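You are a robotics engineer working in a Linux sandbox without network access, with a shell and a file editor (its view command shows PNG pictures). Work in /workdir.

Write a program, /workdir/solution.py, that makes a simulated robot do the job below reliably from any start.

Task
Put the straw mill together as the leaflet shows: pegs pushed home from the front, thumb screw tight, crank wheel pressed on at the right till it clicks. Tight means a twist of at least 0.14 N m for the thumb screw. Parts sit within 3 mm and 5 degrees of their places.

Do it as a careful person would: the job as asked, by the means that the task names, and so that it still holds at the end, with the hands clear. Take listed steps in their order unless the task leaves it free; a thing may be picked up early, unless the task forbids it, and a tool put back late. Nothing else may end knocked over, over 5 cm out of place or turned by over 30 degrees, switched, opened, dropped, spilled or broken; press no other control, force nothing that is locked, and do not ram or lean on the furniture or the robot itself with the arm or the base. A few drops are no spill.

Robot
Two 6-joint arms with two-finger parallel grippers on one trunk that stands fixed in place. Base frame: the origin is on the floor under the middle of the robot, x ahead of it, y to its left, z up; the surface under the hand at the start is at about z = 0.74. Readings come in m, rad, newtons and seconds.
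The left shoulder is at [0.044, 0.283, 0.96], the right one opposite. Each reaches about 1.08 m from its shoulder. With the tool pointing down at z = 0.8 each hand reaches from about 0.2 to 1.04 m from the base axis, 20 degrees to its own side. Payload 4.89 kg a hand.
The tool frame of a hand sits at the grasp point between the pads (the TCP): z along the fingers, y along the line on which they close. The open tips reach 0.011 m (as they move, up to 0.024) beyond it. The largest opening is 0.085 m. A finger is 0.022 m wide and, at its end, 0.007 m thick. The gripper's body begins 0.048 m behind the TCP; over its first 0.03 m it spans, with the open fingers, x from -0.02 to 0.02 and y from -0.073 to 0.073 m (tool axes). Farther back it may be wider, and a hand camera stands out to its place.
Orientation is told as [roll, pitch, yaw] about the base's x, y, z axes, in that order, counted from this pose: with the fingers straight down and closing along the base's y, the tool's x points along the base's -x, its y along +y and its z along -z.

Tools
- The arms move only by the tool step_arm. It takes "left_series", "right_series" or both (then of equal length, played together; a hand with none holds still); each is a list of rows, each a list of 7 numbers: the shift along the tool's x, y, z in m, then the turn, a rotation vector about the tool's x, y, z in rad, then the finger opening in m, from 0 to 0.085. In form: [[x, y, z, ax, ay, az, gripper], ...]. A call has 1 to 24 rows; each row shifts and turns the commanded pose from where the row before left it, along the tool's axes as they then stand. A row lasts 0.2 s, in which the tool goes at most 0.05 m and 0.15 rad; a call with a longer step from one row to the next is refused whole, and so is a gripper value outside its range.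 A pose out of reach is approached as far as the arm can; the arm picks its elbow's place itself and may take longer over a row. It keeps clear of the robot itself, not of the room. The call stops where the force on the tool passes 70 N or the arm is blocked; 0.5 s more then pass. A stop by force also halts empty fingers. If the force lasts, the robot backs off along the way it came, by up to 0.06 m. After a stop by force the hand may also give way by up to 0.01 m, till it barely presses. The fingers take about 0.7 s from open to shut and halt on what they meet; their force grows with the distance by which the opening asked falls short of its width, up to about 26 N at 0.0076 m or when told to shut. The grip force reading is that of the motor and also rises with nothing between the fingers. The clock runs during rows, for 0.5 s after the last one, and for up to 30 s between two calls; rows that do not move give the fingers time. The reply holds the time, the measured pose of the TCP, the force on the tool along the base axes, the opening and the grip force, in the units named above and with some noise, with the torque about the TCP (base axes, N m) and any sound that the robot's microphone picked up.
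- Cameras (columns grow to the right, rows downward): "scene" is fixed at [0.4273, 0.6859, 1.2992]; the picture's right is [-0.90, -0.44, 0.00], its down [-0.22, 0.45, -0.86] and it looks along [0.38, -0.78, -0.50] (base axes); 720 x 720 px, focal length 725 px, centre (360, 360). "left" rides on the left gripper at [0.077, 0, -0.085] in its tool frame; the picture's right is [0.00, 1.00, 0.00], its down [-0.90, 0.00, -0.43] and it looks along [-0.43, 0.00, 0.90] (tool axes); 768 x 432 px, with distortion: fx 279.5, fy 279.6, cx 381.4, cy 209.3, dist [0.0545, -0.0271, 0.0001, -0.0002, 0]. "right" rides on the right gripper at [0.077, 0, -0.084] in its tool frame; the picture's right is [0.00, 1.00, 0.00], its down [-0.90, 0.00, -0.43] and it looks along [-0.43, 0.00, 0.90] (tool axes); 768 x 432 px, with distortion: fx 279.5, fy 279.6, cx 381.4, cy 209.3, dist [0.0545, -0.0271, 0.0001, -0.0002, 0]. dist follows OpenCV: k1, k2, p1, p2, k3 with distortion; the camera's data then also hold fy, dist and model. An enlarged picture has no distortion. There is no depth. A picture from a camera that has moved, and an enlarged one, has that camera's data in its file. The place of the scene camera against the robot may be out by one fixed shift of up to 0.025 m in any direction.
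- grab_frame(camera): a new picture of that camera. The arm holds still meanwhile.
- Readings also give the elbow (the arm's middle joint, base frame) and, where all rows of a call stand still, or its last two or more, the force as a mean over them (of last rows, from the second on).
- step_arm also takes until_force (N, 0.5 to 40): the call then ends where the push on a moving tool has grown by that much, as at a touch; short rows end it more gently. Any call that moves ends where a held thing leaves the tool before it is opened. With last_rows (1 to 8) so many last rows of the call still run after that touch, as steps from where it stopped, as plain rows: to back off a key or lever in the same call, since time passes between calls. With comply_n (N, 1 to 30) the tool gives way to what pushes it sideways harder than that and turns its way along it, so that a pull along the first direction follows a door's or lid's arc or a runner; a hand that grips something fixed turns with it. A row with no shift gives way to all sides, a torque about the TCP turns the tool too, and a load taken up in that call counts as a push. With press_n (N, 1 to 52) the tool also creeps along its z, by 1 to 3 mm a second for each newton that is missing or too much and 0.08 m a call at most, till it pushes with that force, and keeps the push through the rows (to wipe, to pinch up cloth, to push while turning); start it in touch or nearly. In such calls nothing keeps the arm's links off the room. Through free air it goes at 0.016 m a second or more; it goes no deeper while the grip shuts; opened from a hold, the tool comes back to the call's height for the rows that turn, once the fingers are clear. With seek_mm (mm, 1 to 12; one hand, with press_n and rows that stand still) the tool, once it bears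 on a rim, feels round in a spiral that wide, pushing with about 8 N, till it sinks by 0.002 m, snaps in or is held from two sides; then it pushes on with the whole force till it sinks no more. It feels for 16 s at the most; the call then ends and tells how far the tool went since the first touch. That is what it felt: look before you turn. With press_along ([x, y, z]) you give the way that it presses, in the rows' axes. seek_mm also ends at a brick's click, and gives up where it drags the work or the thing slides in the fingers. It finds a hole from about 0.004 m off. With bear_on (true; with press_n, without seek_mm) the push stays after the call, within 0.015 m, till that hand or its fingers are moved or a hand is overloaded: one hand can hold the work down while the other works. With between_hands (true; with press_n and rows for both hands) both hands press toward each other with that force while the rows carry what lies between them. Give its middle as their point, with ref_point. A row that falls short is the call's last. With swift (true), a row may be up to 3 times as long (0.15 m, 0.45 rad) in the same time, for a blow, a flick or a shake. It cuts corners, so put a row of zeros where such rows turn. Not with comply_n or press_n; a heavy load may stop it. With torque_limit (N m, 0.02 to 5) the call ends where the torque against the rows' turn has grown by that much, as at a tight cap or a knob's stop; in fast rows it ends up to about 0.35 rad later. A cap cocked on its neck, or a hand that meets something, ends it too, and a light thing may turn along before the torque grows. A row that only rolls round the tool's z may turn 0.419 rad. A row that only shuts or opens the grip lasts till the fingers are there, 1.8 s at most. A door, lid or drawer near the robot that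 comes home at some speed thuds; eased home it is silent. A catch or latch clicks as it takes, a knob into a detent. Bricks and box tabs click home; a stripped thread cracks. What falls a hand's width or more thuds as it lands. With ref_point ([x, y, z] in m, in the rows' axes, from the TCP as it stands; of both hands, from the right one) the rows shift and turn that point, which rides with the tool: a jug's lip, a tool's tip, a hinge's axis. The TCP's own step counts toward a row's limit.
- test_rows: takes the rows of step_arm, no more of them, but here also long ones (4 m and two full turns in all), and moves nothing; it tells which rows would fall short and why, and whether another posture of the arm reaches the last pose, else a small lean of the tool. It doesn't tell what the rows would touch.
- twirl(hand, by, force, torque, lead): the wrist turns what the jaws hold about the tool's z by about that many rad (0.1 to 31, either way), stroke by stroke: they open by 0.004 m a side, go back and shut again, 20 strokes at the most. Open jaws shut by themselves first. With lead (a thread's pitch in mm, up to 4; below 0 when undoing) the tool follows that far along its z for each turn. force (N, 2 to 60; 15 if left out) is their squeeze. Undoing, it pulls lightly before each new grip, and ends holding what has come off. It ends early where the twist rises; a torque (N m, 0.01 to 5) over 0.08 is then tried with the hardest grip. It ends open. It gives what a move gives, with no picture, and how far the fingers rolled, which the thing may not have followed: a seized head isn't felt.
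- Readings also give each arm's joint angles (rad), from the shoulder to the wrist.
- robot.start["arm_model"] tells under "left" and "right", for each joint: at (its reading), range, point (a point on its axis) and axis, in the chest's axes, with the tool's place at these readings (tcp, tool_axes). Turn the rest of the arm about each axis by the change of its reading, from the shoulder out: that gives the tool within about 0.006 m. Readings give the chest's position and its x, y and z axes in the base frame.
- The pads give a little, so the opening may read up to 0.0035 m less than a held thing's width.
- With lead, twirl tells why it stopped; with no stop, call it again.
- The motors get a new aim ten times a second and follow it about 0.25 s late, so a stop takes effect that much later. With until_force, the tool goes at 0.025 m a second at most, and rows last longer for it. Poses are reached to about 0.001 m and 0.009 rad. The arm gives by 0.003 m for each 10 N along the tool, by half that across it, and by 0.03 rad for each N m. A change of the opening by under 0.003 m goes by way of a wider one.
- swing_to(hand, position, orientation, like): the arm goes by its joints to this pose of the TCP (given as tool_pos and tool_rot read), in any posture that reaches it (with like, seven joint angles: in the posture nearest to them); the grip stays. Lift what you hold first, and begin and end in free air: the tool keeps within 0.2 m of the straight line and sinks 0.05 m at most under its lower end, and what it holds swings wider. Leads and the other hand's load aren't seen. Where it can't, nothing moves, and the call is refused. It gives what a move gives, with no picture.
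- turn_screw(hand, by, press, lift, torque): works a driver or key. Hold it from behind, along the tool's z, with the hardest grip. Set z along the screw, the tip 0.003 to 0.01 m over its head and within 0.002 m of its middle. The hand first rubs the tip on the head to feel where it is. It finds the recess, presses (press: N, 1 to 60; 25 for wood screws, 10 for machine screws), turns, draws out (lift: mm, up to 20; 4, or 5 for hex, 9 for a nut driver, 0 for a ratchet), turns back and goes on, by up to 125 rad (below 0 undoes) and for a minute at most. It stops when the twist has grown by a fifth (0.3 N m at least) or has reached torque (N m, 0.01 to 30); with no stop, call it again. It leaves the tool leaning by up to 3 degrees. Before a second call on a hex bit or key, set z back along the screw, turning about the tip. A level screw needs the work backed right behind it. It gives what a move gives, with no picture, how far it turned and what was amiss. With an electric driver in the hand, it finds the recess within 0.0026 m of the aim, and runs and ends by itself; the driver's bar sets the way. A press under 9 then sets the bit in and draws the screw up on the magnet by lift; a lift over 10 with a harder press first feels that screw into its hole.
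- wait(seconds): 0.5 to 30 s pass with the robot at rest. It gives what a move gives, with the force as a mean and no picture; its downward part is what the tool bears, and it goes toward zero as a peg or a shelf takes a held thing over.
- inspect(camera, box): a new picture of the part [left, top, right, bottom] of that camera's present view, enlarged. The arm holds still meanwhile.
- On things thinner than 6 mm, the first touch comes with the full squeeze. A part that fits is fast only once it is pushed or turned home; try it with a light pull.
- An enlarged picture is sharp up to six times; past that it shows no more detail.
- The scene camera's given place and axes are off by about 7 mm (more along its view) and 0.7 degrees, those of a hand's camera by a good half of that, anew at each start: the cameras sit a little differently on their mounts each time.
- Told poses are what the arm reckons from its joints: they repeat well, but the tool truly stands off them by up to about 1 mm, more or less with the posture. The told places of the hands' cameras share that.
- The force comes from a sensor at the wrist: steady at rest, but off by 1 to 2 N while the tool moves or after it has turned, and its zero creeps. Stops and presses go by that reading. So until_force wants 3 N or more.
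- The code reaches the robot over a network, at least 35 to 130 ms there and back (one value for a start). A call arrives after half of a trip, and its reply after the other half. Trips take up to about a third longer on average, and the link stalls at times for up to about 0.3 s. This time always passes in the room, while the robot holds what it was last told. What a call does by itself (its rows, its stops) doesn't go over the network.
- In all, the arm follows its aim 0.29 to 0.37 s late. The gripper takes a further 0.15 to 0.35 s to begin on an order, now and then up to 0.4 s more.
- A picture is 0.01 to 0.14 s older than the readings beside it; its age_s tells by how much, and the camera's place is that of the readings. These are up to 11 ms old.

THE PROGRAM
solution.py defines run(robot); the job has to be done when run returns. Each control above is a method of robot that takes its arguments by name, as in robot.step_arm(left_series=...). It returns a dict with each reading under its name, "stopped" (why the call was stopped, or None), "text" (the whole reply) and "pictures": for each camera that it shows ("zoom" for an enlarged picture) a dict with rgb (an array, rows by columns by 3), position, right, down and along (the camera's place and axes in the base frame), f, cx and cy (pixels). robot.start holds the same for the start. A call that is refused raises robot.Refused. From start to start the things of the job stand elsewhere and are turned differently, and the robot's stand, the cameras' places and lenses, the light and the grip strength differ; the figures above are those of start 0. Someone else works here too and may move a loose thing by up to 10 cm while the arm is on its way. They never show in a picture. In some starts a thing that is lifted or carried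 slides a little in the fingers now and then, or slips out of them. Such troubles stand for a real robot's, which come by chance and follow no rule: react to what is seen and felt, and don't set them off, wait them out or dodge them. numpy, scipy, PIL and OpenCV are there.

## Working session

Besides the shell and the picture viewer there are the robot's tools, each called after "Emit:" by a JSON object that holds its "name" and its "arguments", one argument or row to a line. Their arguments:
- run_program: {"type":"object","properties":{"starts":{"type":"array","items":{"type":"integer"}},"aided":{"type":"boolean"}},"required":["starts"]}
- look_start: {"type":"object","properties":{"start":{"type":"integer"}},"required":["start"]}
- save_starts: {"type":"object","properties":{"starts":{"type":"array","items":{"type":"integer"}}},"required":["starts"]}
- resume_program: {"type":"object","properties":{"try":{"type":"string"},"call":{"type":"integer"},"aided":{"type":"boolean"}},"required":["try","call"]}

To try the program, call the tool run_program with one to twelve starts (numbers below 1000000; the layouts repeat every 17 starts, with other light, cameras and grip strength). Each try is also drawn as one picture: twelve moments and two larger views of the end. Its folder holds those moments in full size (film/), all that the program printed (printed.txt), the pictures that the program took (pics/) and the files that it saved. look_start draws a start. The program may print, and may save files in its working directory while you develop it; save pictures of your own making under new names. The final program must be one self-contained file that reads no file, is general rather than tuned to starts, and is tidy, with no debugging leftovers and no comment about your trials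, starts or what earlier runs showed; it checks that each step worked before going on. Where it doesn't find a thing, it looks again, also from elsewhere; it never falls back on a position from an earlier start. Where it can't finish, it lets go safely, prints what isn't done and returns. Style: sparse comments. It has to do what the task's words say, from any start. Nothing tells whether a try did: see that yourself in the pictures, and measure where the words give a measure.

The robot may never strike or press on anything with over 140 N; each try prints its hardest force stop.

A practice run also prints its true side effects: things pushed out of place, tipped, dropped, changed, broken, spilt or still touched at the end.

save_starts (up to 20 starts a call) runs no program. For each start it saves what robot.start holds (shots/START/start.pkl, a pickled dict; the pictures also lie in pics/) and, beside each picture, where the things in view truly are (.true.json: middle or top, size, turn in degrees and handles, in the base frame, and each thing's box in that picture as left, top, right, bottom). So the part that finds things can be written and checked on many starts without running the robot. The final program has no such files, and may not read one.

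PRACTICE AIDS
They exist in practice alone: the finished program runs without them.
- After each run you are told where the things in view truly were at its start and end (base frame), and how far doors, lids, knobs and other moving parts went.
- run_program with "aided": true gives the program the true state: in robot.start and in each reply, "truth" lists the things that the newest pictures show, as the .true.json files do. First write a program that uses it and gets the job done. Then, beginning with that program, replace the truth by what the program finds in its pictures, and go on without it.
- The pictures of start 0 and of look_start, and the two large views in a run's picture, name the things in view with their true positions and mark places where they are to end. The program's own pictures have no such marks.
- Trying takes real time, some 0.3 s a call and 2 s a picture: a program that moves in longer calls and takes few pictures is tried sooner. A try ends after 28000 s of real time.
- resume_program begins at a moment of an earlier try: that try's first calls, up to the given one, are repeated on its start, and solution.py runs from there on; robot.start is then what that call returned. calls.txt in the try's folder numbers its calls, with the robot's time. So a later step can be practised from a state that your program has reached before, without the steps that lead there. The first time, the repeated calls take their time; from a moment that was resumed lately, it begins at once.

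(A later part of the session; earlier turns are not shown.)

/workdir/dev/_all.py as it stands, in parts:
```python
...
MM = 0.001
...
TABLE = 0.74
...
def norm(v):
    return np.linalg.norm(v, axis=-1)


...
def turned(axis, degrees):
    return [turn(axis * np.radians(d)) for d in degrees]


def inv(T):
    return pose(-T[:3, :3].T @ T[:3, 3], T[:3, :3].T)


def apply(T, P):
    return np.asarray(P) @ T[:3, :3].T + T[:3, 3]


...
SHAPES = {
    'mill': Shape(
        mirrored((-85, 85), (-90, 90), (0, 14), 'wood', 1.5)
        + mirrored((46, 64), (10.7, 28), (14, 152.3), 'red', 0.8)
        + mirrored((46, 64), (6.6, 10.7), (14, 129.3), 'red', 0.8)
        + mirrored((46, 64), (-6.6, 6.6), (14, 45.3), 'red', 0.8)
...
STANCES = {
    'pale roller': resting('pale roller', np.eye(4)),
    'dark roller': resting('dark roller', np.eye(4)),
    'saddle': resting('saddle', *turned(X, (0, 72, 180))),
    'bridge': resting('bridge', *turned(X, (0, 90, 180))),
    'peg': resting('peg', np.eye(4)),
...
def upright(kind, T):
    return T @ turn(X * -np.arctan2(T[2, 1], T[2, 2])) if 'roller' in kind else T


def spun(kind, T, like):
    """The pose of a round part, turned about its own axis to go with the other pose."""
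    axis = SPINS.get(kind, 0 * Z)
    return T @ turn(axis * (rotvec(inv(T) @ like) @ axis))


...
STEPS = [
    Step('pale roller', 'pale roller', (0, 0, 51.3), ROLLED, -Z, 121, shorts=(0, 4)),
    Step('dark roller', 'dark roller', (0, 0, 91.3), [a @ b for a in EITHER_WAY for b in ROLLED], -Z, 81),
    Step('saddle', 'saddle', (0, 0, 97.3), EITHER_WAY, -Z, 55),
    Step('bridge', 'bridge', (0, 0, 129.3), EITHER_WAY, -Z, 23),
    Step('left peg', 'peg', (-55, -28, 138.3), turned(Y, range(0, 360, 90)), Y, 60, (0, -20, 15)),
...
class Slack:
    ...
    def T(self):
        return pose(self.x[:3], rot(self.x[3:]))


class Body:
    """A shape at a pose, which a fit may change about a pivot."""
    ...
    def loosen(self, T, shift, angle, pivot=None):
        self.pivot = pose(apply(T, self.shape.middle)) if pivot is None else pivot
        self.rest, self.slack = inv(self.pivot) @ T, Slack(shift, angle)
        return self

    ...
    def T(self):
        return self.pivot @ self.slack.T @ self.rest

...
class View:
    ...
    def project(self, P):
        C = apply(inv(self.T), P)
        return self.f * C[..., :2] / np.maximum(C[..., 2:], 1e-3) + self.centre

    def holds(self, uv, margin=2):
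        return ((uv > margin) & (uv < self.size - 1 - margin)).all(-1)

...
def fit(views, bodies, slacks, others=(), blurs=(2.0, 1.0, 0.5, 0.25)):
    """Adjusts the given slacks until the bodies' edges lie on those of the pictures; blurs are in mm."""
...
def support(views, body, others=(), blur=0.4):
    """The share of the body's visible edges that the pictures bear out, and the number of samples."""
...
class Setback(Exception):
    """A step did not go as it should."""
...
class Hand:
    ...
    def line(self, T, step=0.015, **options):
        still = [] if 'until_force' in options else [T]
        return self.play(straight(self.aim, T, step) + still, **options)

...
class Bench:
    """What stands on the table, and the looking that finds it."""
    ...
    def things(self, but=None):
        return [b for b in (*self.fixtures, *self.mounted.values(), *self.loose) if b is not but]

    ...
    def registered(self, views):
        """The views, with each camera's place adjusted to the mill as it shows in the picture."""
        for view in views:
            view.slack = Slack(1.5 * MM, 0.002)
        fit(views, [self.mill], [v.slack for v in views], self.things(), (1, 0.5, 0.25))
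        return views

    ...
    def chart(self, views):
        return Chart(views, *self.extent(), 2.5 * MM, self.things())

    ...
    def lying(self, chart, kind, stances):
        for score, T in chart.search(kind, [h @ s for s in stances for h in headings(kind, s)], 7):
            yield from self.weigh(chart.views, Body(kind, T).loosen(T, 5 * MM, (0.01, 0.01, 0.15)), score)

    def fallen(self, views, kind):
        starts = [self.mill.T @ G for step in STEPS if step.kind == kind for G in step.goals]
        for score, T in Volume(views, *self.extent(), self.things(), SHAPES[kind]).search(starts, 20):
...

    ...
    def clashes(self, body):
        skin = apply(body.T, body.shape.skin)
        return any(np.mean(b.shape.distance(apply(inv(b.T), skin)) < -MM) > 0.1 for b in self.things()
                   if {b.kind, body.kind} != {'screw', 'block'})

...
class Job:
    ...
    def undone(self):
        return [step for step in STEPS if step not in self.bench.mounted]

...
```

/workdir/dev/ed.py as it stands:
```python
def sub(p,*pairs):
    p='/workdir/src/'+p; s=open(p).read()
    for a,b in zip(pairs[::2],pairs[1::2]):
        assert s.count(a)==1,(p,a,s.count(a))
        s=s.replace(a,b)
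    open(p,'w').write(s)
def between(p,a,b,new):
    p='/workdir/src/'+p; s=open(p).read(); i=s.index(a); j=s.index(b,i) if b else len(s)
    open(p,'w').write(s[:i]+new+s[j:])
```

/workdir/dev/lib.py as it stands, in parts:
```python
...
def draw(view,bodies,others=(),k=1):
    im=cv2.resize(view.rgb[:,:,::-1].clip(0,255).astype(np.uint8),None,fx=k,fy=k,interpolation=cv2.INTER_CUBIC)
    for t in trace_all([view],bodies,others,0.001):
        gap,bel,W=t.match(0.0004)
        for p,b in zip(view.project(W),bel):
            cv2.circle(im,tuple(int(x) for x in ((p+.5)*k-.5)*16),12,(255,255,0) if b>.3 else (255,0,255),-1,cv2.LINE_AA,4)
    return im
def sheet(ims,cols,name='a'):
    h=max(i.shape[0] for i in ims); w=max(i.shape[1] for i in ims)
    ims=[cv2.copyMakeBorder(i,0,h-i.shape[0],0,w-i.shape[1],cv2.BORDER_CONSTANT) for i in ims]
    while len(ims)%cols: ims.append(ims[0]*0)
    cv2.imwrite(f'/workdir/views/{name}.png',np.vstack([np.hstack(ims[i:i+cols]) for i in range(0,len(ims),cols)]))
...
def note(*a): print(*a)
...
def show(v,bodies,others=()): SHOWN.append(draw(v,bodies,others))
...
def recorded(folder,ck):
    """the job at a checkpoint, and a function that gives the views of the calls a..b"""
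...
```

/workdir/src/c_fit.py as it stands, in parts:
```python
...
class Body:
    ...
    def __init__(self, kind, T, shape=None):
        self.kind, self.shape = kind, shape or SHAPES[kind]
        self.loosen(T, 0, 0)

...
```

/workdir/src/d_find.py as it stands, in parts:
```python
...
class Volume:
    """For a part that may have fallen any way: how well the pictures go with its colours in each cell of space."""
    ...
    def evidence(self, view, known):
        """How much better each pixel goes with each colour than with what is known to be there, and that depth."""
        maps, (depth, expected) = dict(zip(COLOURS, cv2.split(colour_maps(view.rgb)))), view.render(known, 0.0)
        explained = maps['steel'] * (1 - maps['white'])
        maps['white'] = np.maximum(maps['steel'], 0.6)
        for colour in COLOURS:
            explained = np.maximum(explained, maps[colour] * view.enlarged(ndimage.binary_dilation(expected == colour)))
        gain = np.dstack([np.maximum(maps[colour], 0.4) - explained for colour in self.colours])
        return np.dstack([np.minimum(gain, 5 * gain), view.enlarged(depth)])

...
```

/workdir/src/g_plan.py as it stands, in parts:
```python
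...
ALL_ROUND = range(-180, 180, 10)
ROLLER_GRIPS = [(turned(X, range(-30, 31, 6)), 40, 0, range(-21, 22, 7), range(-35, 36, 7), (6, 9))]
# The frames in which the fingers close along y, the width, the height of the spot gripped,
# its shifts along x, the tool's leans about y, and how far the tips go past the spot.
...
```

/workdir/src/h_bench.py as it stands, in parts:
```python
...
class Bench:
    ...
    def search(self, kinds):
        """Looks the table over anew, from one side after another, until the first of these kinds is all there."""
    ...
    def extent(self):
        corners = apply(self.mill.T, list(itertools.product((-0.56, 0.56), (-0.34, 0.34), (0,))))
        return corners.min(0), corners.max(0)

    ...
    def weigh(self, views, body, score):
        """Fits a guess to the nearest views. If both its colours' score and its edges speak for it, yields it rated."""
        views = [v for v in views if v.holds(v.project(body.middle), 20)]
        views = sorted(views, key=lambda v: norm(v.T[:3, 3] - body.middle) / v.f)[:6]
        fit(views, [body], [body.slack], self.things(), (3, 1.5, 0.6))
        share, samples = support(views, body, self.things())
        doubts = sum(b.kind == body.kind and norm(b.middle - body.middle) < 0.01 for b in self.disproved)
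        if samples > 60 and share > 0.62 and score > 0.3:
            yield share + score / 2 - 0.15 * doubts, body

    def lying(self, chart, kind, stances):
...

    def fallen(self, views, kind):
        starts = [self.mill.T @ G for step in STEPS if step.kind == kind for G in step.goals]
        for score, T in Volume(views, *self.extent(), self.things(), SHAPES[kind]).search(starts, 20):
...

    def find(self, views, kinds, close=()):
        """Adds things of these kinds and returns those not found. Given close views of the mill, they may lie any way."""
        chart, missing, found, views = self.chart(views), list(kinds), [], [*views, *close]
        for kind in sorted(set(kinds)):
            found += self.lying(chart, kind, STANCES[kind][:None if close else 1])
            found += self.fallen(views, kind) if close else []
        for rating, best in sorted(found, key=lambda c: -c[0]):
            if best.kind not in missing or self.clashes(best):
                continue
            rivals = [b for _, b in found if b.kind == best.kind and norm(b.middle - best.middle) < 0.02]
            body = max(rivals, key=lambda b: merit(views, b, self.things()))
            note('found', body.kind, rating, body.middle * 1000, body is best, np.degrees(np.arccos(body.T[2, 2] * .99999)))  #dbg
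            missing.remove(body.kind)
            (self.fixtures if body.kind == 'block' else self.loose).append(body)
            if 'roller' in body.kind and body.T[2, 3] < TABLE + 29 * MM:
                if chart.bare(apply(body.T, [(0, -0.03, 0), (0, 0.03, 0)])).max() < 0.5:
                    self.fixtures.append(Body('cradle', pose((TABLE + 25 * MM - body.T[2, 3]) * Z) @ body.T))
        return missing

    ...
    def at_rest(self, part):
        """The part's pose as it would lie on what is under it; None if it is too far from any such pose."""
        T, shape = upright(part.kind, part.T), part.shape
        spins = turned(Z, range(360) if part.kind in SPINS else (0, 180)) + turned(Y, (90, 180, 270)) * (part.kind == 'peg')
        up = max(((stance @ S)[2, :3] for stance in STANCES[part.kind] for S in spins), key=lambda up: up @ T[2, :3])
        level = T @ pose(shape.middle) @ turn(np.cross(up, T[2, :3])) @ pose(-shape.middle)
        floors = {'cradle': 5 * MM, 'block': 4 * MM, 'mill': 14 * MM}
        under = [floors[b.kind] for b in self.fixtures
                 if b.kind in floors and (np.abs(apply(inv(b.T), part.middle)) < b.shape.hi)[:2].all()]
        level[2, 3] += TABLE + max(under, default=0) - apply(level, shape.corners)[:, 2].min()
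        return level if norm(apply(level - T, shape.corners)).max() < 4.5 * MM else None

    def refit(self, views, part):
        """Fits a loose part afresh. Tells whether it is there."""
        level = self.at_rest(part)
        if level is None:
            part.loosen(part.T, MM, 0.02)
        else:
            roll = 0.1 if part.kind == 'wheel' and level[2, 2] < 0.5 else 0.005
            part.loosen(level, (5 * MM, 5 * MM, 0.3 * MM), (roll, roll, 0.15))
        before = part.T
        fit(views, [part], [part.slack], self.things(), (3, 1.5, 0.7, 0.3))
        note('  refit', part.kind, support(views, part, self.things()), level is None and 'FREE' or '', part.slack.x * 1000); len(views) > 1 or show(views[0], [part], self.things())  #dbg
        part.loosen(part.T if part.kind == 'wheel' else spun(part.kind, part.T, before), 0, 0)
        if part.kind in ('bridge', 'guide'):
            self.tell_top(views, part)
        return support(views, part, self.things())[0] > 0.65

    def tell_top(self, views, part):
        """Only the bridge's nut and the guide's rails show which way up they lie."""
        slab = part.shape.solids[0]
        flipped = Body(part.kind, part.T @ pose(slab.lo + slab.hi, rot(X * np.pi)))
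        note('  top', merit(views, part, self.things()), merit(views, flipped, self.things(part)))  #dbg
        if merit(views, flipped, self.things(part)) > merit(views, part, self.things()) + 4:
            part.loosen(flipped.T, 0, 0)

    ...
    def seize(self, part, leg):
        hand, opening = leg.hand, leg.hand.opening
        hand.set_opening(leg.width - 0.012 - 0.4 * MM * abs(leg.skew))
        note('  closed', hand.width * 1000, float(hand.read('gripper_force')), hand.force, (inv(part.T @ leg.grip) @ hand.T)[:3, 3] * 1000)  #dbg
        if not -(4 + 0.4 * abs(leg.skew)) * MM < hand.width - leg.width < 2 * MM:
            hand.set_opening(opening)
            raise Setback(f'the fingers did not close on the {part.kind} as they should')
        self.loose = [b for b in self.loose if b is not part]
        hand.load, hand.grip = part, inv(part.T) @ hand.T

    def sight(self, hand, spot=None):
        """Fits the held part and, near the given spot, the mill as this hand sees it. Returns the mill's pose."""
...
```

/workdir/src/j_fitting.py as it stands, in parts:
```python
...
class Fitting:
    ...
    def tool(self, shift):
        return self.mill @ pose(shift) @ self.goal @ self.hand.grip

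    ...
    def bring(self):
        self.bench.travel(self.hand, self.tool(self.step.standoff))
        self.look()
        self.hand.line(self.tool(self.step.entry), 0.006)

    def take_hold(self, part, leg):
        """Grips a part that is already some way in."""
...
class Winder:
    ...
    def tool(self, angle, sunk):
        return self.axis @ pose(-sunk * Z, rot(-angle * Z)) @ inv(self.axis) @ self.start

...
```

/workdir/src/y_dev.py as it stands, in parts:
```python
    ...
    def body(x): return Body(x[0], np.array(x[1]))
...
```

View /workdir/views/b.png

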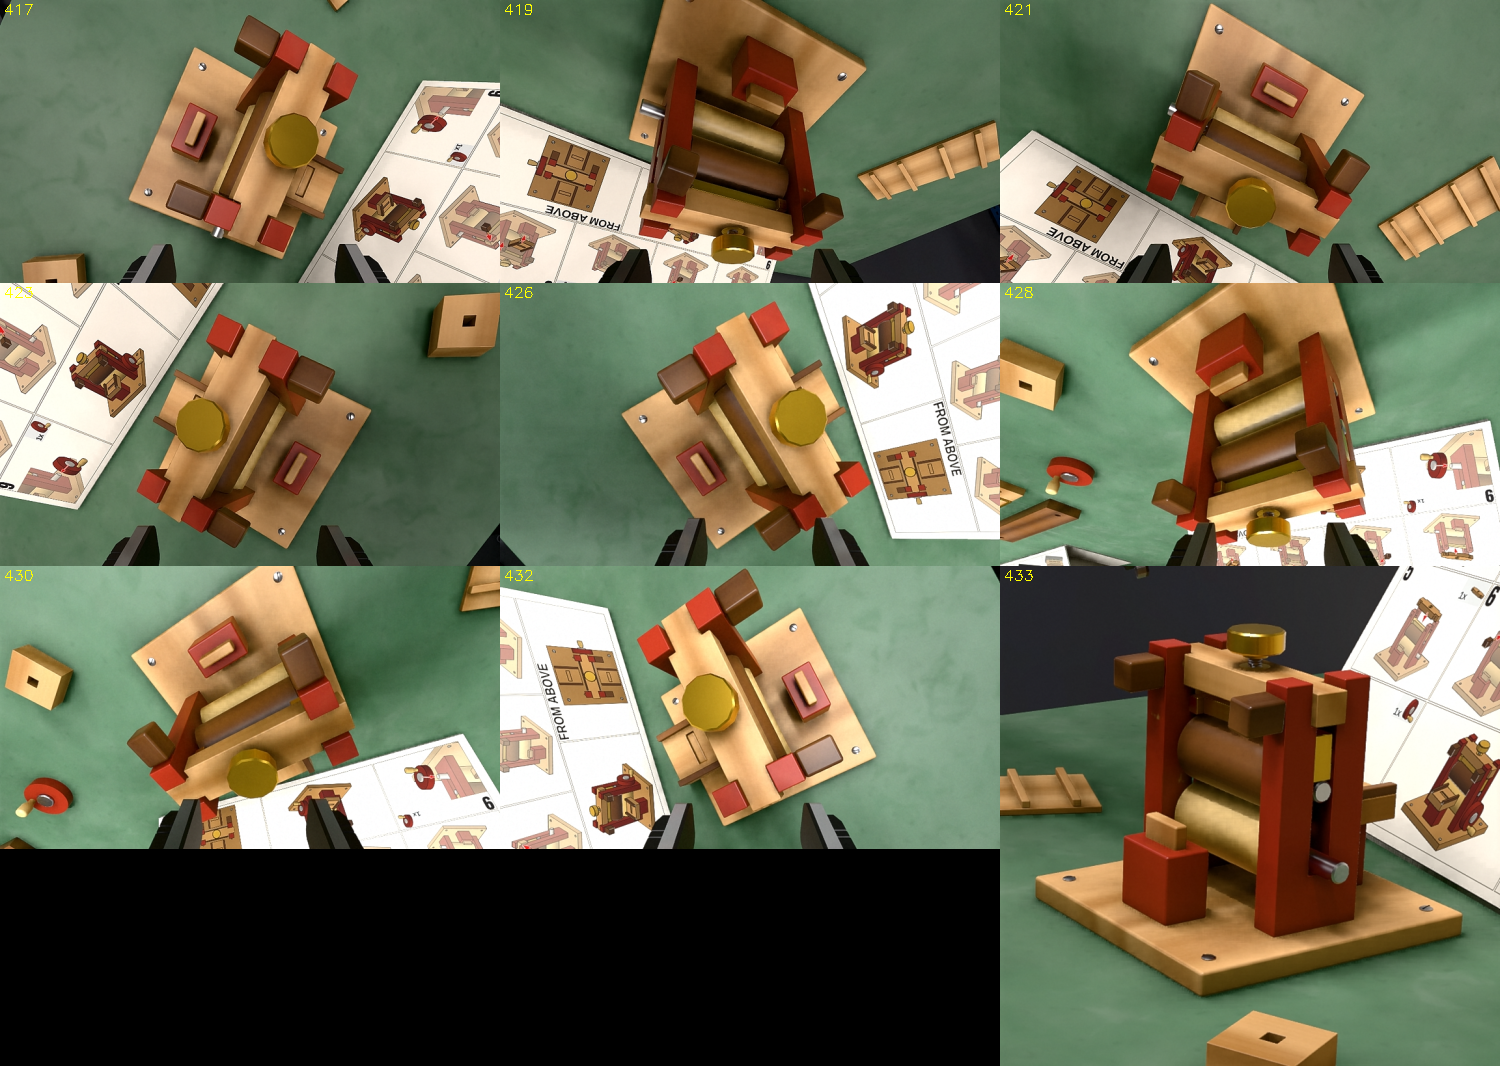

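View /workdir/views/a.png

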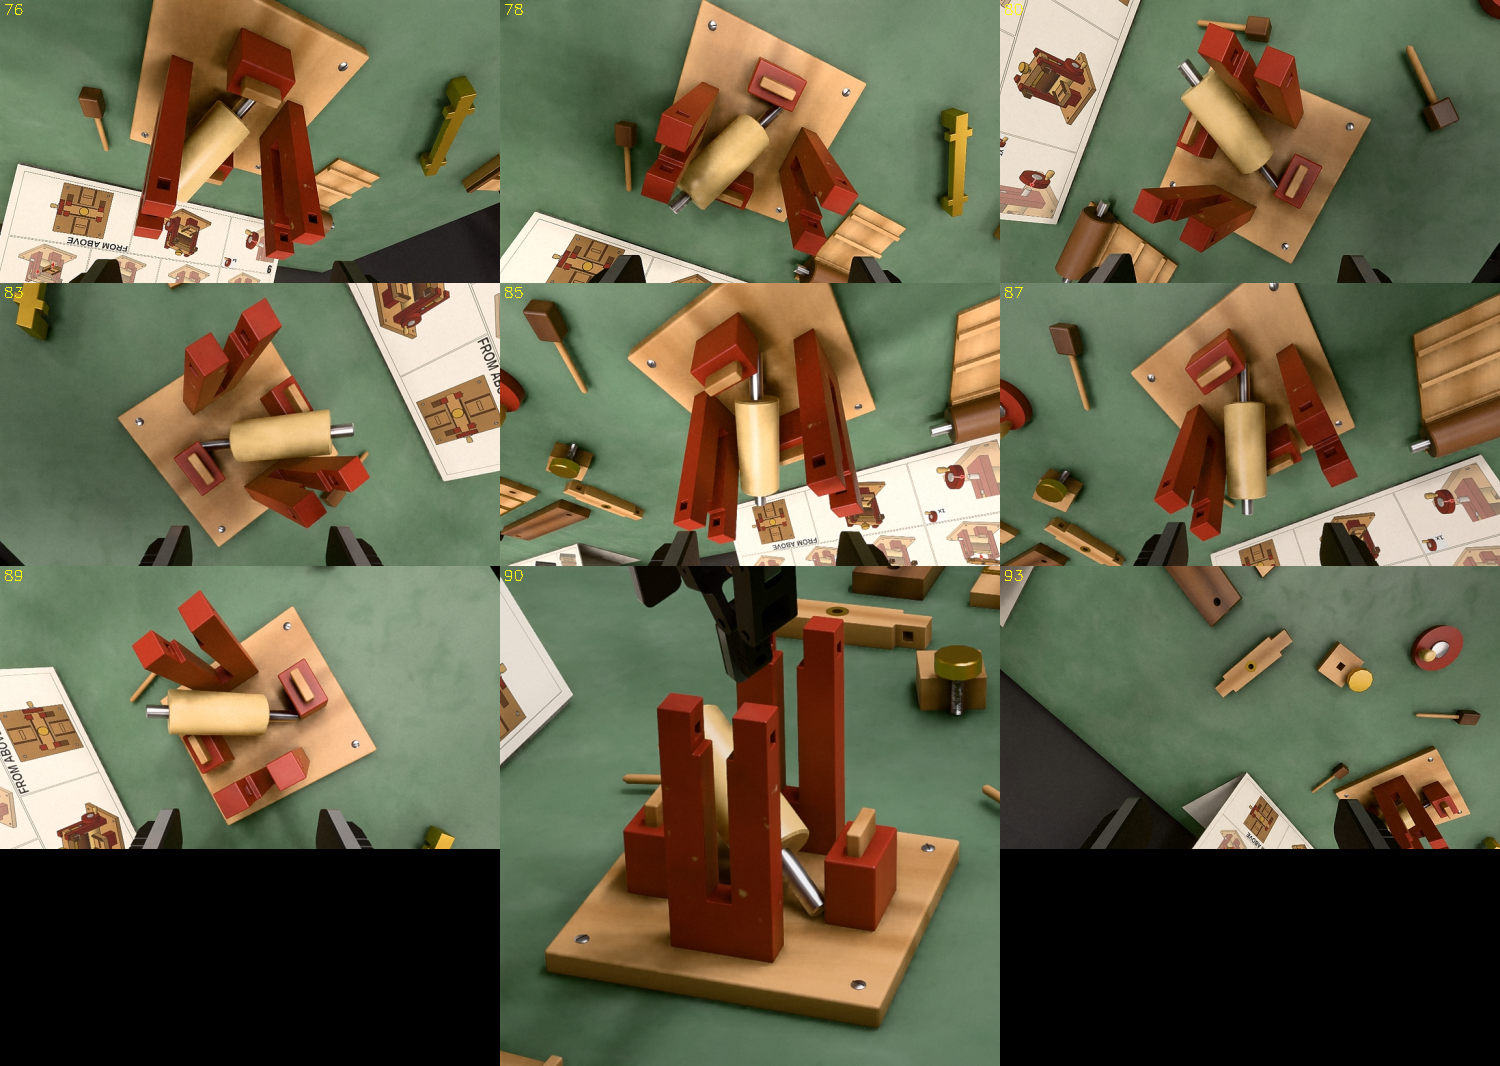

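```bash
cd /workdir/dev && cat > d3.py <<'E'
from lib import *
import lib
def weigh(self,views,body,score):
    views = [v for v in views if v.holds(v.project(body.middle), 20)]
    views = sorted(views, key=lambda v: norm(v.T[:3, 3] - body.middle) / v.f)[:6]
    fit(views, [body], [body.slack], self.things(), (3, 1.5, 0.6))
    yield (*support(views, body, self.things()),score,body)
Bench.weigh=weigh
for folder,ck,m,e,kind in eval(sys.argv[1]):
    job,views=recorded(folder,ck); b=job.bench
    wide,close=views(ck+1,m),b.registered(views(m+1,e))
    def rep(tag,F):
        for s,n,c,x in sorted(F,key=lambda f:-f[0])[:7]:
            print(tag,f'{s:.2f} {n} {c:.2f}',apply(inv(b.mill.T),x.middle).round(3)*1000,f'tilt {np.degrees(np.arccos(x.T[2,2])):.0f} low {(apply(x.T,x.shape.corners)[:,2].min()-TABLE)*1000:.0f}',b.clashes(x))
    rep('lying',list(b.lying(b.chart(wide),kind,STANCES[kind])))
    rep('fallen',list(b.fallen(wide+close,kind)))
    rep('seat',[f for st in STEPS if st.kind==kind for G in st.goals[:1] for f in weigh(b,wide+close,Body(kind,b.mill.T@G).loosen(b.mill.T@G,2*MM,.04),0)])
E
export OMP_NUM_THREADS=1; python d3.py "[('025_start48',397,414,433,'guide')]" > d2a.txt & python d3.py "[('025_start47',53,71,90,'pale roller')]"; wait; cat d2a.txt
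```

```text
lying 0.38 602 0.21 [202. 272.  17.] tilt 1 low -3 False
lying 0.36 581 0.22 [475. -51.  17.] tilt 1 low -3 False
lying 0.35 880 0.20 [158. 218.  21.] tilt 0 low 1 False
lying 0.30 660 0.20 [-149.  227.   22.] tilt 1 low 2 False
lying 0.30 568 0.20 [-186.  274.   19.] tilt 1 low -1 False
lying 0.29 560 0.21 [64. 31. 11.] tilt 0 low -8 True
lying 0.19 868 0.20 [193. 242.  14.] tilt 0 low -6 False
fallen 0.43 963 0.01 [498.  42.  27.] tilt 16 low 7 False
fallen 0.42 317 -0.11 [465. -57.  45.] tilt 43 low -7 False
fallen 0.42 312 -0.64 [ 501. -124.   22.] tilt 10 low -0 False
fallen 0.41 975 0.00 [501.  43.  26.] tilt 17 low 6 False
fallen 0.40 592 -0.09 [496. -46.  32.] tilt 8 low 8 False
fallen 0.39 504 -0.09 [504. -56.  48.] tilt 37 low 1 False
fallen 0.39 955 0.02 [500.  42.  27.] tilt 9 low 6 False
seat 0.22 961 0.00 [10. -1. 47.] tilt 54 low 26 False
lying 0.71 396 0.70 [477.  53.  11.] tilt 178 low -0 False
lying 0.70 262 0.78 [ 483. -125.  -17.] tilt 178 low -29 False
lying 0.57 424 0.79 [477. -41.   3.] tilt 177 low -9 False
lying 0.53 262 0.70 [ 515. -129.    4.] tilt 178 low -8 False
lying 0.47 440 0.72 [514. -38.   7.] tilt 179 low -4 False
lying 0.33 477 0.75 [446. -61.  26.] tilt 91 low -4 False
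lying 0.17 268 0.74 [461. -78.  28.] tilt 90 low -2 False
fallen 0.68 483 0.43 [480. -37.   3.] tilt 173 low -12 False
fallen 0.67 483 0.40 [480. -37.   3.] tilt 174 low -12 False
fallen 0.56 673 0.40 [517. -34.  -2.] tilt 12 low -20 False
fallen 0.55 673 0.40 [517. -34.  -2.] tilt 12 low -20 False
fallen 0.54 499 0.31 [579. -29.  26.] tilt 64 low -13 False
fallen 0.48 692 0.37 [466.  48.  38.] tilt 44 low 5 False
fallen 0.48 671 0.48 [472.  29.  33.] tilt 101 low -3 False
seat 0.97 753 0.00 [ 0. 56. 65.] tilt 1 low 54 False
seat 0.20 1743 0.00 [ -0. -56.  63.] tilt 6 low 49 False
```

```bash
cd /workdir/dev && sed -n '17,36p' ../runs/025_start52/log.txt | cut -c1-150; cat > d4.py <<'E'
from lib import *
job,views=recorded(sys.argv[1],int(sys.argv[2])); b=job.bench; kind=job.undone()[0].kind; x=[p for p in b.loose if p.kind==kind][-1]
V=[v for v in views(int(sys.argv[2])-38,int(sys.argv[2])) if v.holds(v.project(x.middle),60)]
ims=[]
for v in sorted(V,key=lambda v:norm(v.T[:3,3]-x.middle)/v.f)[:3]:
    u,w=(v.project(x.middle)*2).astype(int); ims.append(draw(v,[x],b.things(),2)[max(w-200,0):w+200,max(u-200,0):u+200])
sheet(ims,3); print(x.T)
E
python d4.py 025_start52 $(ls ../runs/025_start52 | grep -oP 'ck\K\d+' | sed -n 3p); awk '/DROP bridge/{p=1} p' ../runs/025_start53/log.txt | grep -v "refit [wgsp]\|  top" | cut -c1-175 | head -36;  grep -B9 -A5 "no clear way" ../runs/025_start50/log.txt | cut -c1-170
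```

```text
[51]   closed 39.90 27.60 [-0.4  0.5  0.6] [0.4 0.  0.1]
[54] DROP pale roller [ 827.    -6.4 1011.5]
[54] SETBACK dropped for the test
[71]   refit wheel (0.97 472)  [ 0.2 -0.2  0.  -4.6 -7.2  0.2]
[71]   refit peg (0.96 590)  [-0.   0.  -0.8  3.5  4.5  1.6]
[71]   refit peg (0.91 695)  [-0.1  0.2 -1.   0.3 -6.7 -1.3]
[71]   refit bridge (0.94 1420)  [ 0.2 -0.  -0.9 -1.7 -7.   0.9]
[71]   top 486.47 442.93
[71]   refit guide (0.95 1853)  [ 0.1 -0.2 -1.5 -1.2 -4.3 -2.9]
[71]   top 644.00 260.75
[71]   refit screw (0.95 520)  [  0.1  -0.1  -0.7   0.7  -2.9 114.9]
[71]   refit guide (0.92 992)  [-0.2 -0.1  0.2  1.8  1.6  1.9]
[71]   top 313.93 159.16
[71]   refit saddle (0.94 1423)  [ 0.2  0.1 -0.9  9.  -3.1 -1.9]
[71]   refit dark roller (0.76 1312)  [ 0.9  1.6 -1.1 -1.2 -0.1 10. ]
[90] found pale roller 0.93 [837.6 130.5 765.1] True 2.79
[90] search 0 []
[90] SETBACK no way was found to bring the pale roller to its place
[108]   refit wheel (0.96 472)  [ 0.5  0.2  0.1 -3.2 -6.4  1.9]
[108]   refit peg (0.98 603)  [ 0.3  0.6 -0.4  2.2  0.1  5.1]
[[-0.33 -0.94  0.    0.84]
 [ 0.94 -0.33  0.    0.12]
 [-0.    0.    1.    0.77]
 [ 0.    0.    0.    1.  ]]
[217] DROP bridge [ 753.9 -299.9  945.2]
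[217] SETBACK dropped for the test
[253] found bridge 1.34 [ 747.7 -295.9  750.8] False 168.31
[253] found peg 1.23 [ 686.9 -315.   747.2] True 1.81
[253] search 0 []
[253] plan bridge right 7.09 HANDOVER  [ 13.1   0.  -13.7] 32.00 0.00
[257]   refit bridge (0.94 246) FREE [-0.5 -0.4  0.7 -7.3  0.4 -2.8]
[257] plan bridge right 0.61 seat 0.00 [ 0.   0.  27.3] 32.00 0.00
[260]   refit bridge (1.00 245) FREE [0.1 0.2 0.1 1.8 0.9 1.4]
[263]   closed 31.90 20.80 [-0.4 -0.3 -0.7] [-0.6 -0.2  0.2]
[265]   sight bridge (0.98 225) [-0.1 -0.2 -0.1] [1.  3.1 3.2]
[266] SETBACK the bridge slipped out of the fingers
[283]   refit bridge (0.25 786) FREE [-1.6 -0.6  3.1 19.5 15.   9.9]
[302] found bridge 1.4474539 [ 768.2 -224.3  747.5] True 179.74
[302] found peg 1.37 [ 647.6 -350.   747.7] True 0.63
[302] search 0 []
[302] plan bridge right 6.36 HANDOVER  [15.6  0.  -9.6] 32.00 0.00
[306]   refit bridge (0.99 245)  [-0.3 -0.1 -0.3  0.1 -0.2 -2.5]
[309]   closed 31.90 20.70 [-0.1 -1.   0. ] [-0.4 -0.3  0.1]
[311]   sight bridge (0.96 128) [-0.2 -0.5 -0.3] [0.6 0.3 0.6]
[312] SETBACK the bridge slipped out of the fingers
[329]   refit bridge (0.21 502) FREE [ -0.5  -0.2   0.4  36.4 -26.7  40.7]
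[348] found bridge 1.35 [ 732.2 -198.2  754.5] False 89.97
[348] search 0 []
[348] plan bridge right 3.64 HANDOVER  [  0.  -18.2   9. ] 18.00 0.00
[352]   refit bridge (0.97 236)  [-0.5 -0.4 -0.5  0.6  2.3 -2.2]
[355]   closed 18.00 21.30 [ 0.4 -0.3  0.1] [ 0.3 -0.9 -0.1]
[357]   sight bridge (0.99 191) [ 0.2 -1.1  0. ] [-0.6 -2.9  0.1]
[359]   sight bridge (0.97 193) [ 0.6 -0.2  0.5] [ 0.7 -1.3 -1. ]
[362]   examine bridge 1.00 210 [-134.4 -163.7  124.2] [ 0.6  0.3 -0.1]
[365]   closed 31.90 21.40 [ 0.5  0.3 -0.2] [0.1 0.1 0.1]
[369]   sight bridge (1.00 240) [-0.2 -0.3 -0.4] [-0.   3.1 -1.4]
[372]   down 0.72 [-0.5 -0.3  0.3] stopped in row 10 (left hand): the force on the tool changed by as much as was asked; the commanded pose now lies on the row's line, as far 
[375]   refit bridge (1.00 271)  [ 0.4  0.4 -0.3  2.3  1.5 -1.9]
[375] plan bridge left 1.41 seat 0.00 [-11.1   0.   28.3] 32.00 0.00
[378]   refit bridge (1.00 270)  [ 0.3 -0.3  0.   0.6  0.7 -0.1]
[583] SETBACK dropped for the test
[601]   refit wheel (0.96 608)  [ 0.1  0.2 -1.6 -1.5 -7.4 -3.2]
[620] found guide 0.98321974 [840.6  76.7 776.2] True 93.78
[620] search 0 []
[620] plan front guide left 1.66 seat 0.00 [ 0.  10.9 18.9] 54.00 0.00
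[623]   refit guide (0.94 158) FREE [ -0.1   0.1   0.1 -24.   -4.6   3.3]
[623]   top 50.77 16.63
[626]   closed 54.00 31.20 [ 0.2 -0.3  0.4] [-0.5 -0.2  0. ]
[628]   sight guide (0.99 103) [ 0.1  0.1 -0.8] [-1.7 -2.6  0.6]
[628] SETBACK no clear way for the left arm
[631]   down -0.96 [-0.5 -0.1  3.3] None
[634]   refit guide (0.89 161)  [-0.5  0.2 -0.5 -2.7 -1.5 -1.4]
[634]   top 44.58 8.07
[652]   refit wheel (0.97 623)  [ 0.   0.2 -1.9 -3.  -6.7 -0.2]
[652]   refit guide (0.95 770)  [-0.3  0.7 -1.1  6.4 -1.7  1. ]
```

View /workdir/views/a.png

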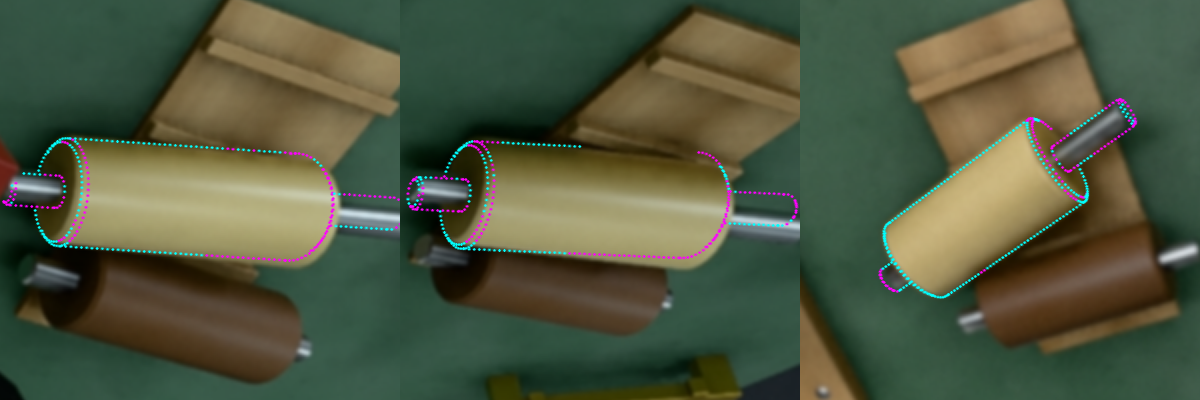

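```bash
cd /workdir && for s in 47 48 50 51 52 53 77; do echo "$s: $(grep DROP runs/025_start$s/log.txt | sed 's/.*DROP//' | tr '\n' ';')"; done; for s in 50 51 53 77; do echo "== $s"; awk '/^\[/{c=$1} /heard|thud/{print c,$0}' runs/025_start$s/replies.txt | cut -c1-100 | tr '\n' ';'; echo; done; ls runs/025_start51 | grep -v "^o\|^ck"; cat runs/025_start51/printed.txt
```

```text
47:  pale roller [ 855.1  -25.7 1012.3];
48:  dark roller [ 848.8  105.1 1011.6]; bridge [ 769.7 -212.6  946.8]; guide [902.4 -30.3 971.4];
50:  dark roller [ 894.3   99.7 1010.3]; bridge [ 959.5 -258.5  880.7]; guide [843.9 315.  801.4]; guide [852.3  73.6 993.2]; wheel [ 825.2 -275.3  864.5];
51:  pale roller [ 858.3   35.1 1011.5]; dark roller [992.4 167.7 968.4]; bridge [ 901.2 -115.2  948.6]; screw [ 855.6 -310.6  953.7]; wheel [ 763.6 -316.3  808.3];
52:  pale roller [ 827.    -6.4 1011.5];
53:  pale roller [ 833.4   73.3 1010.7]; dark roller [904.8 175.5 991.4]; bridge [ 753.9 -299.9  945.2]; screw [ 804.6 -359.4  936.1]; wheel [ 774.7 -307.1  834.6];
77:  dark roller [ 653.8  196.5 1011.3]; bridge [813.5 225.5 945.8]; screw [963.1 189.4 908.7]; guide [730.  251.1 931.2]; wheel [574.9  24.7 811.2];
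== 50
[76] heard: thud;[166] heard: thud;[583] heard: thud;[764] heard: snap;
== 51
[55] heard: thud;[126] heard: thud;[355] heard: thud;[670] heard: snap;
== 53
[55] heard: thud;[126] heard: thud;[462] heard: thud;[751] heard: snap;
== 77
[75] heard: thud;[165] heard: thud;[277] heard: thud;[473] heard: thud;[662] heard: snap;
calls.txt
film
film.png
log.txt
pics
printed.txt
replies.txt
solution.py
survey.pkl
pale roller: dropped for the test
dark roller: dropped for the test
bridge: dropped for the test
thumb screw: dropped for the test
crank wheel: dropped for the test
```

```bash
cd /workdir/dev && python - <<'E'
from ed import *
sub('g_plan.py',"""ROLLER_GRIPS = [(turned(X, range(-30, 31, 6)), 40, 0, range(-21, 22, 7), range(-35, 36, 7), (6, 9))]
""","""ROLLER_GRIPS = [(turned(X, range(-30, 31, 6)), 40, 0, range(-21, 22, 7), range(-35, 36, 7), (6, 9)),
                (turned(X, range(-30, 31, 15)), 40, 0, (-40, -30, 30, 40), range(-60, 61, 15), (6, 9)),
                (turned(X, range(-30, 31, 15)), 12, 0, (-68, -60, 60, 68), range(-60, 61, 15), (5, 9))]
""")
between('h_bench.py','    def fallen(self','    def find(self','''    def fallen(self, views, kind):
        """Rated bodies in any attitude and at any height, or in the part's own seat."""
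        starts = [self.mill.T @ G for step in STEPS if step.kind == kind for G in step.goals[::6]]
        guesses = Volume(views, *self.extent(), self.things(), SHAPES[kind]).search(starts, 20)
        for score, T in guesses + [(0.5, T) for T in starts]:
            yield from self.weigh(views, Body(kind, T).loosen(upright(kind, T), 5 * MM, 0.2), 2 * score - 0.3)

''')
sub('h_bench.py',"""        doubts = sum(b.kind == body.kind and norm(b.middle - body.middle) < 0.01 for b in self.disproved)
        if samples > 60 and share > 0.62 and score > 0.3:
            yield share + score / 2 - 0.15 * doubts, body
""","""        doubts = sum(b.kind == body.kind and norm(b.middle - body.middle) < 0.02 for b in self.disproved)
        sunk = apply(body.T, body.shape.corners)[:, 2].min() < TABLE - 7 * MM
        if samples > 60 and share > (0.62 if score > 0.3 else 0.75) and not sunk:
            yield share + max(score, 0.3) / 3 - 0.15 * doubts, body
""")
between('h_bench.py','    def refit(self','    def tell_top(','''    def refit(self, views, part):
        """Fits a loose part afresh, lying level if the pictures bear that out. Tells whether it is there."""
        level, before = self.at_rest(part), upright(part.kind, part.T)

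        def refine(*freedom):
            fit(views, [part.loosen(*freedom)], [part.slack], self.things(), (3, 1.5, 0.7, 0.3))
            note('  refit', part.kind, support(views, part, self.things()), np.ndim(freedom[1]) and 'level' or 'FREE', part.slack.x * 1000); len(views) > 1 or show(views[0], [part], self.things())  #dbg
            return support(views, part, self.things())[0], part.T

        share, T = 0.0, before
        if level is not None:
            roll = 0.1 if part.kind == 'wheel' and level[2, 2] < 0.5 else 0.005
            share, T = refine(level, (5 * MM, 5 * MM, 0.3 * MM), (roll, roll, 0.15))
        if share < 0.75:
            better, free = refine(before, 1.5 * MM, 0.04)
            if better > share + 0.06:
                T, part.propped = free, True
        part.loosen(T if part.kind == 'wheel' else spun(part.kind, T, before), 0, 0)
        if part.kind in ('bridge', 'guide'):
            self.tell_top(views, part)
        return support(views, part, self.things())[0] > 0.65

''')
sub('h_bench.py',"return level if norm(apply(level - T, shape.corners)).max() < 4.5 * MM else None","return level if norm(apply(level - T, shape.corners)).max() < 4.5 * MM and not part.propped else None",
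"hand.load, hand.grip = part, inv(part.T) @ hand.T\n\n    def sight","hand.load, hand.grip, part.propped = part, inv(part.T) @ hand.T, False\n\n    def sight")
sub('c_fit.py',"self.kind, self.shape = kind, shape or SHAPES[kind]","self.kind, self.shape, self.propped = kind, shape or SHAPES[kind], False")
sub('d_find.py',"""        maps['white'] = np.maximum(maps['steel'], 0.6)
""","""        maps.update(white=np.maximum(maps['steel'], 0.6), pale=np.maximum(maps['pale'], maps['wood']))
""")
sub('j_fitting.py',"""        self.hand.line(self.tool(self.step.entry), 0.006)

    def take_hold""","""        if not self.hand.line(self.tool(self.step.entry), 5 * MM, until_force=12):
            raise Setback(f'something is in the way of the {self.step.name}')

    def take_hold""")
E
export OMP_NUM_THREADS=1; python d3.py "[('025_start52',54,71,90,'pale roller')]" > d2a.txt & python d3.py "[('025_start47',53,71,90,'pale roller')]"; wait; cat d2a.txt
```

```text
lying 0.38 602 0.21 [202. 272.  17.] tilt 1 low -3 False
lying 0.36 581 0.22 [475. -51.  17.] tilt 1 low -3 False
lying 0.35 880 0.20 [158. 218.  21.] tilt 0 low 1 False
lying 0.30 660 0.20 [-149.  227.   22.] tilt 1 low 2 False
lying 0.30 568 0.20 [-186.  274.   19.] tilt 1 low -1 False
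lying 0.29 560 0.21 [64. 31. 11.] tilt 0 low -8 True
lying 0.19 868 0.20 [193. 242.  14.] tilt 0 low -6 False
fallen 0.46 951 0.51 [495.  43.  25.] tilt 16 low 5 False
fallen 0.45 962 0.49 [493.  41.  28.] tilt 16 low 8 False
fallen 0.42 958 0.49 [498.  42.  28.] tilt 15 low 7 False
fallen 0.40 956 0.51 [499.  42.  27.] tilt 7 low 6 False
fallen 0.40 674 0.33 [497. -42.  15.] tilt 6 low -7 False
fallen 0.40 958 0.50 [501.  42.  26.] tilt 11 low 4 False
fallen 0.39 679 0.35 [497. -43.  15.] tilt 2 low -6 False
seat 0.22 961 0.00 [10. -1. 47.] tilt 54 low 26 False
lying 0.76 1168 0.35 [-212.   -3.   25.] tilt 3 low 3 False
lying 0.57 278 0.31 [-198.  325.    9.] tilt 0 low -11 False
lying 0.40 361 0.30 [-196.  275.   14.] tilt 1 low -8 False
lying 0.30 371 0.34 [-201.  291.   19.] tilt 0 low -2 False
lying 0.23 1070 0.25 [-177.  -11.   22.] tilt 1 low 1 False
lying 0.15 1245 0.26 [-152.   25.   14.] tilt 0 low -6 False
lying 0.15 974 0.32 [-192.   30.   13.] tilt 0 low -7 True
fallen 0.56 343 0.20 [598. -54.  45.] tilt 45 low -11 False
fallen 0.49 185 0.20 [558. -48.  42.] tilt 48 low -17 False
fallen 0.44 658 0.46 [501. -29.  10.] tilt 7 low -16 False
fallen 0.43 665 0.44 [502. -33.   2.] tilt 6 low -22 False
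fallen 0.41 659 0.46 [501. -32.   9.] tilt 15 low -17 False
fallen 0.39 846 0.43 [499.  42.  27.] tilt 16 low 6 False
fallen 0.39 681 0.45 [498. -32.  13.] tilt 8 low -11 False
seat 0.19 897 0.00 [10.  9. 44.] tilt 54 low 21 False
```

```bash
cd /workdir && ls && wc -l src/*.py && cat mk.sh mkfinal.sh && ls dev runs | head -150
```

```text
dev
mk.sh
mkfinal.sh
pics
runs
shots
solution.py
src
src_bak_0532
start0
views
   227 src/a_geom.py
   145 src/b_models.py
   205 src/c_fit.py
   193 src/d_find.py
   223 src/e_arm.py
   111 src/f_paths.py
   262 src/g_plan.py
   359 src/h_bench.py
   177 src/j_fitting.py
   237 src/k_job.py
    82 src/p0.py
    40 src/probe1.py
    34 src/probe10.py
    41 src/probe2.py
    14 src/probe3.py
    10 src/probe4.py
    17 src/probe5.py
    32 src/probe6.py
    35 src/probe7.py
    11 src/probe8.py
    43 src/probe9.py
    63 src/y_dev.py
  2561 total
#!/bin/bash
# mk.sh main [checkpoint.pkl]
cd /workdir; cat src/[a-m]_*.py src/y_dev.py > solution.py
[ -n "$2" ] && python -c "import base64,zlib,sys;print('BLOB =',base64.b64encode(zlib.compress(open('$2','rb').read())))" >> solution.py || echo "BLOB = None" >> solution.py
cat src/$1.py >> solution.py; python -c "import solution"
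#!/bin/bash
cd /workdir; cat src/[a-m]_*.py | grep -v '#dbg' > solution.py; python -c "import solution" && python -m pyflakes solution.py 2>/dev/null; wc solution.py
dev:
_all.py
c1.py
cks
col.pkl
d1.py
d2.py
d2a.txt
d2b.txt
d3.py
d4.py
ed.py
f1.py
f2.py
g1.py
g2.py
g3.py
lg.sh
lib.py
m1.py
m2.py
mem.py
mills.pkl
mkck.py
mont.py
o1.txt
o2.txt
ov.py
p1.py
p2.py
p3.py
p4.py
p5.py
pic.py
q1.py
q2.py
q3.py
r1.py
r2.py
r3.py
r4.py
r5.py
r6.py
r7.py
rep.py
rough.py
s1.py
s2.py
s3.py
s4.py
s5.py
slides.py
slips.py
sum.sh
t.py
t2.py
t3.py

runs:
002_start9
004_start2
005_start0
006_start4
007_start17
007_start2
007_start3
007_start5
007_start6
007_start9
008_start3
008_start9
009_start1
009_start11
009_start15
009_start16
009_start2
009_start4
009_start6
009_start8
010_start5
010_start8
011_start0
011_start5
012_start0
012_start3
012_start5
013_start0
013_start3
013_start5
014_start5
015_start5
016_start5
017_start5
018_start1
018_start10
018_start12
018_start13
018_start7
018_start8
019_start8
020_start14
020_start19
020_start21
020_start23
020_start26
020_start28
020_start33
021_start21
022_start34
022_start35
022_start36
022_start37
022_start38
022_start39
022_start40
022_start41
022_start42
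022_start44
022_start45
022_start46
023_start100
023_start101
023_start102
023_start103
023_start104
023_start105
023_start106
023_start107
024_start108
024_start109
024_start110
024_start111
024_start112
024_start113
024_start114
024_start115
025_start47
025_start48
025_start49
025_start50
025_start51
025_start52
025_start53
025_start77
```

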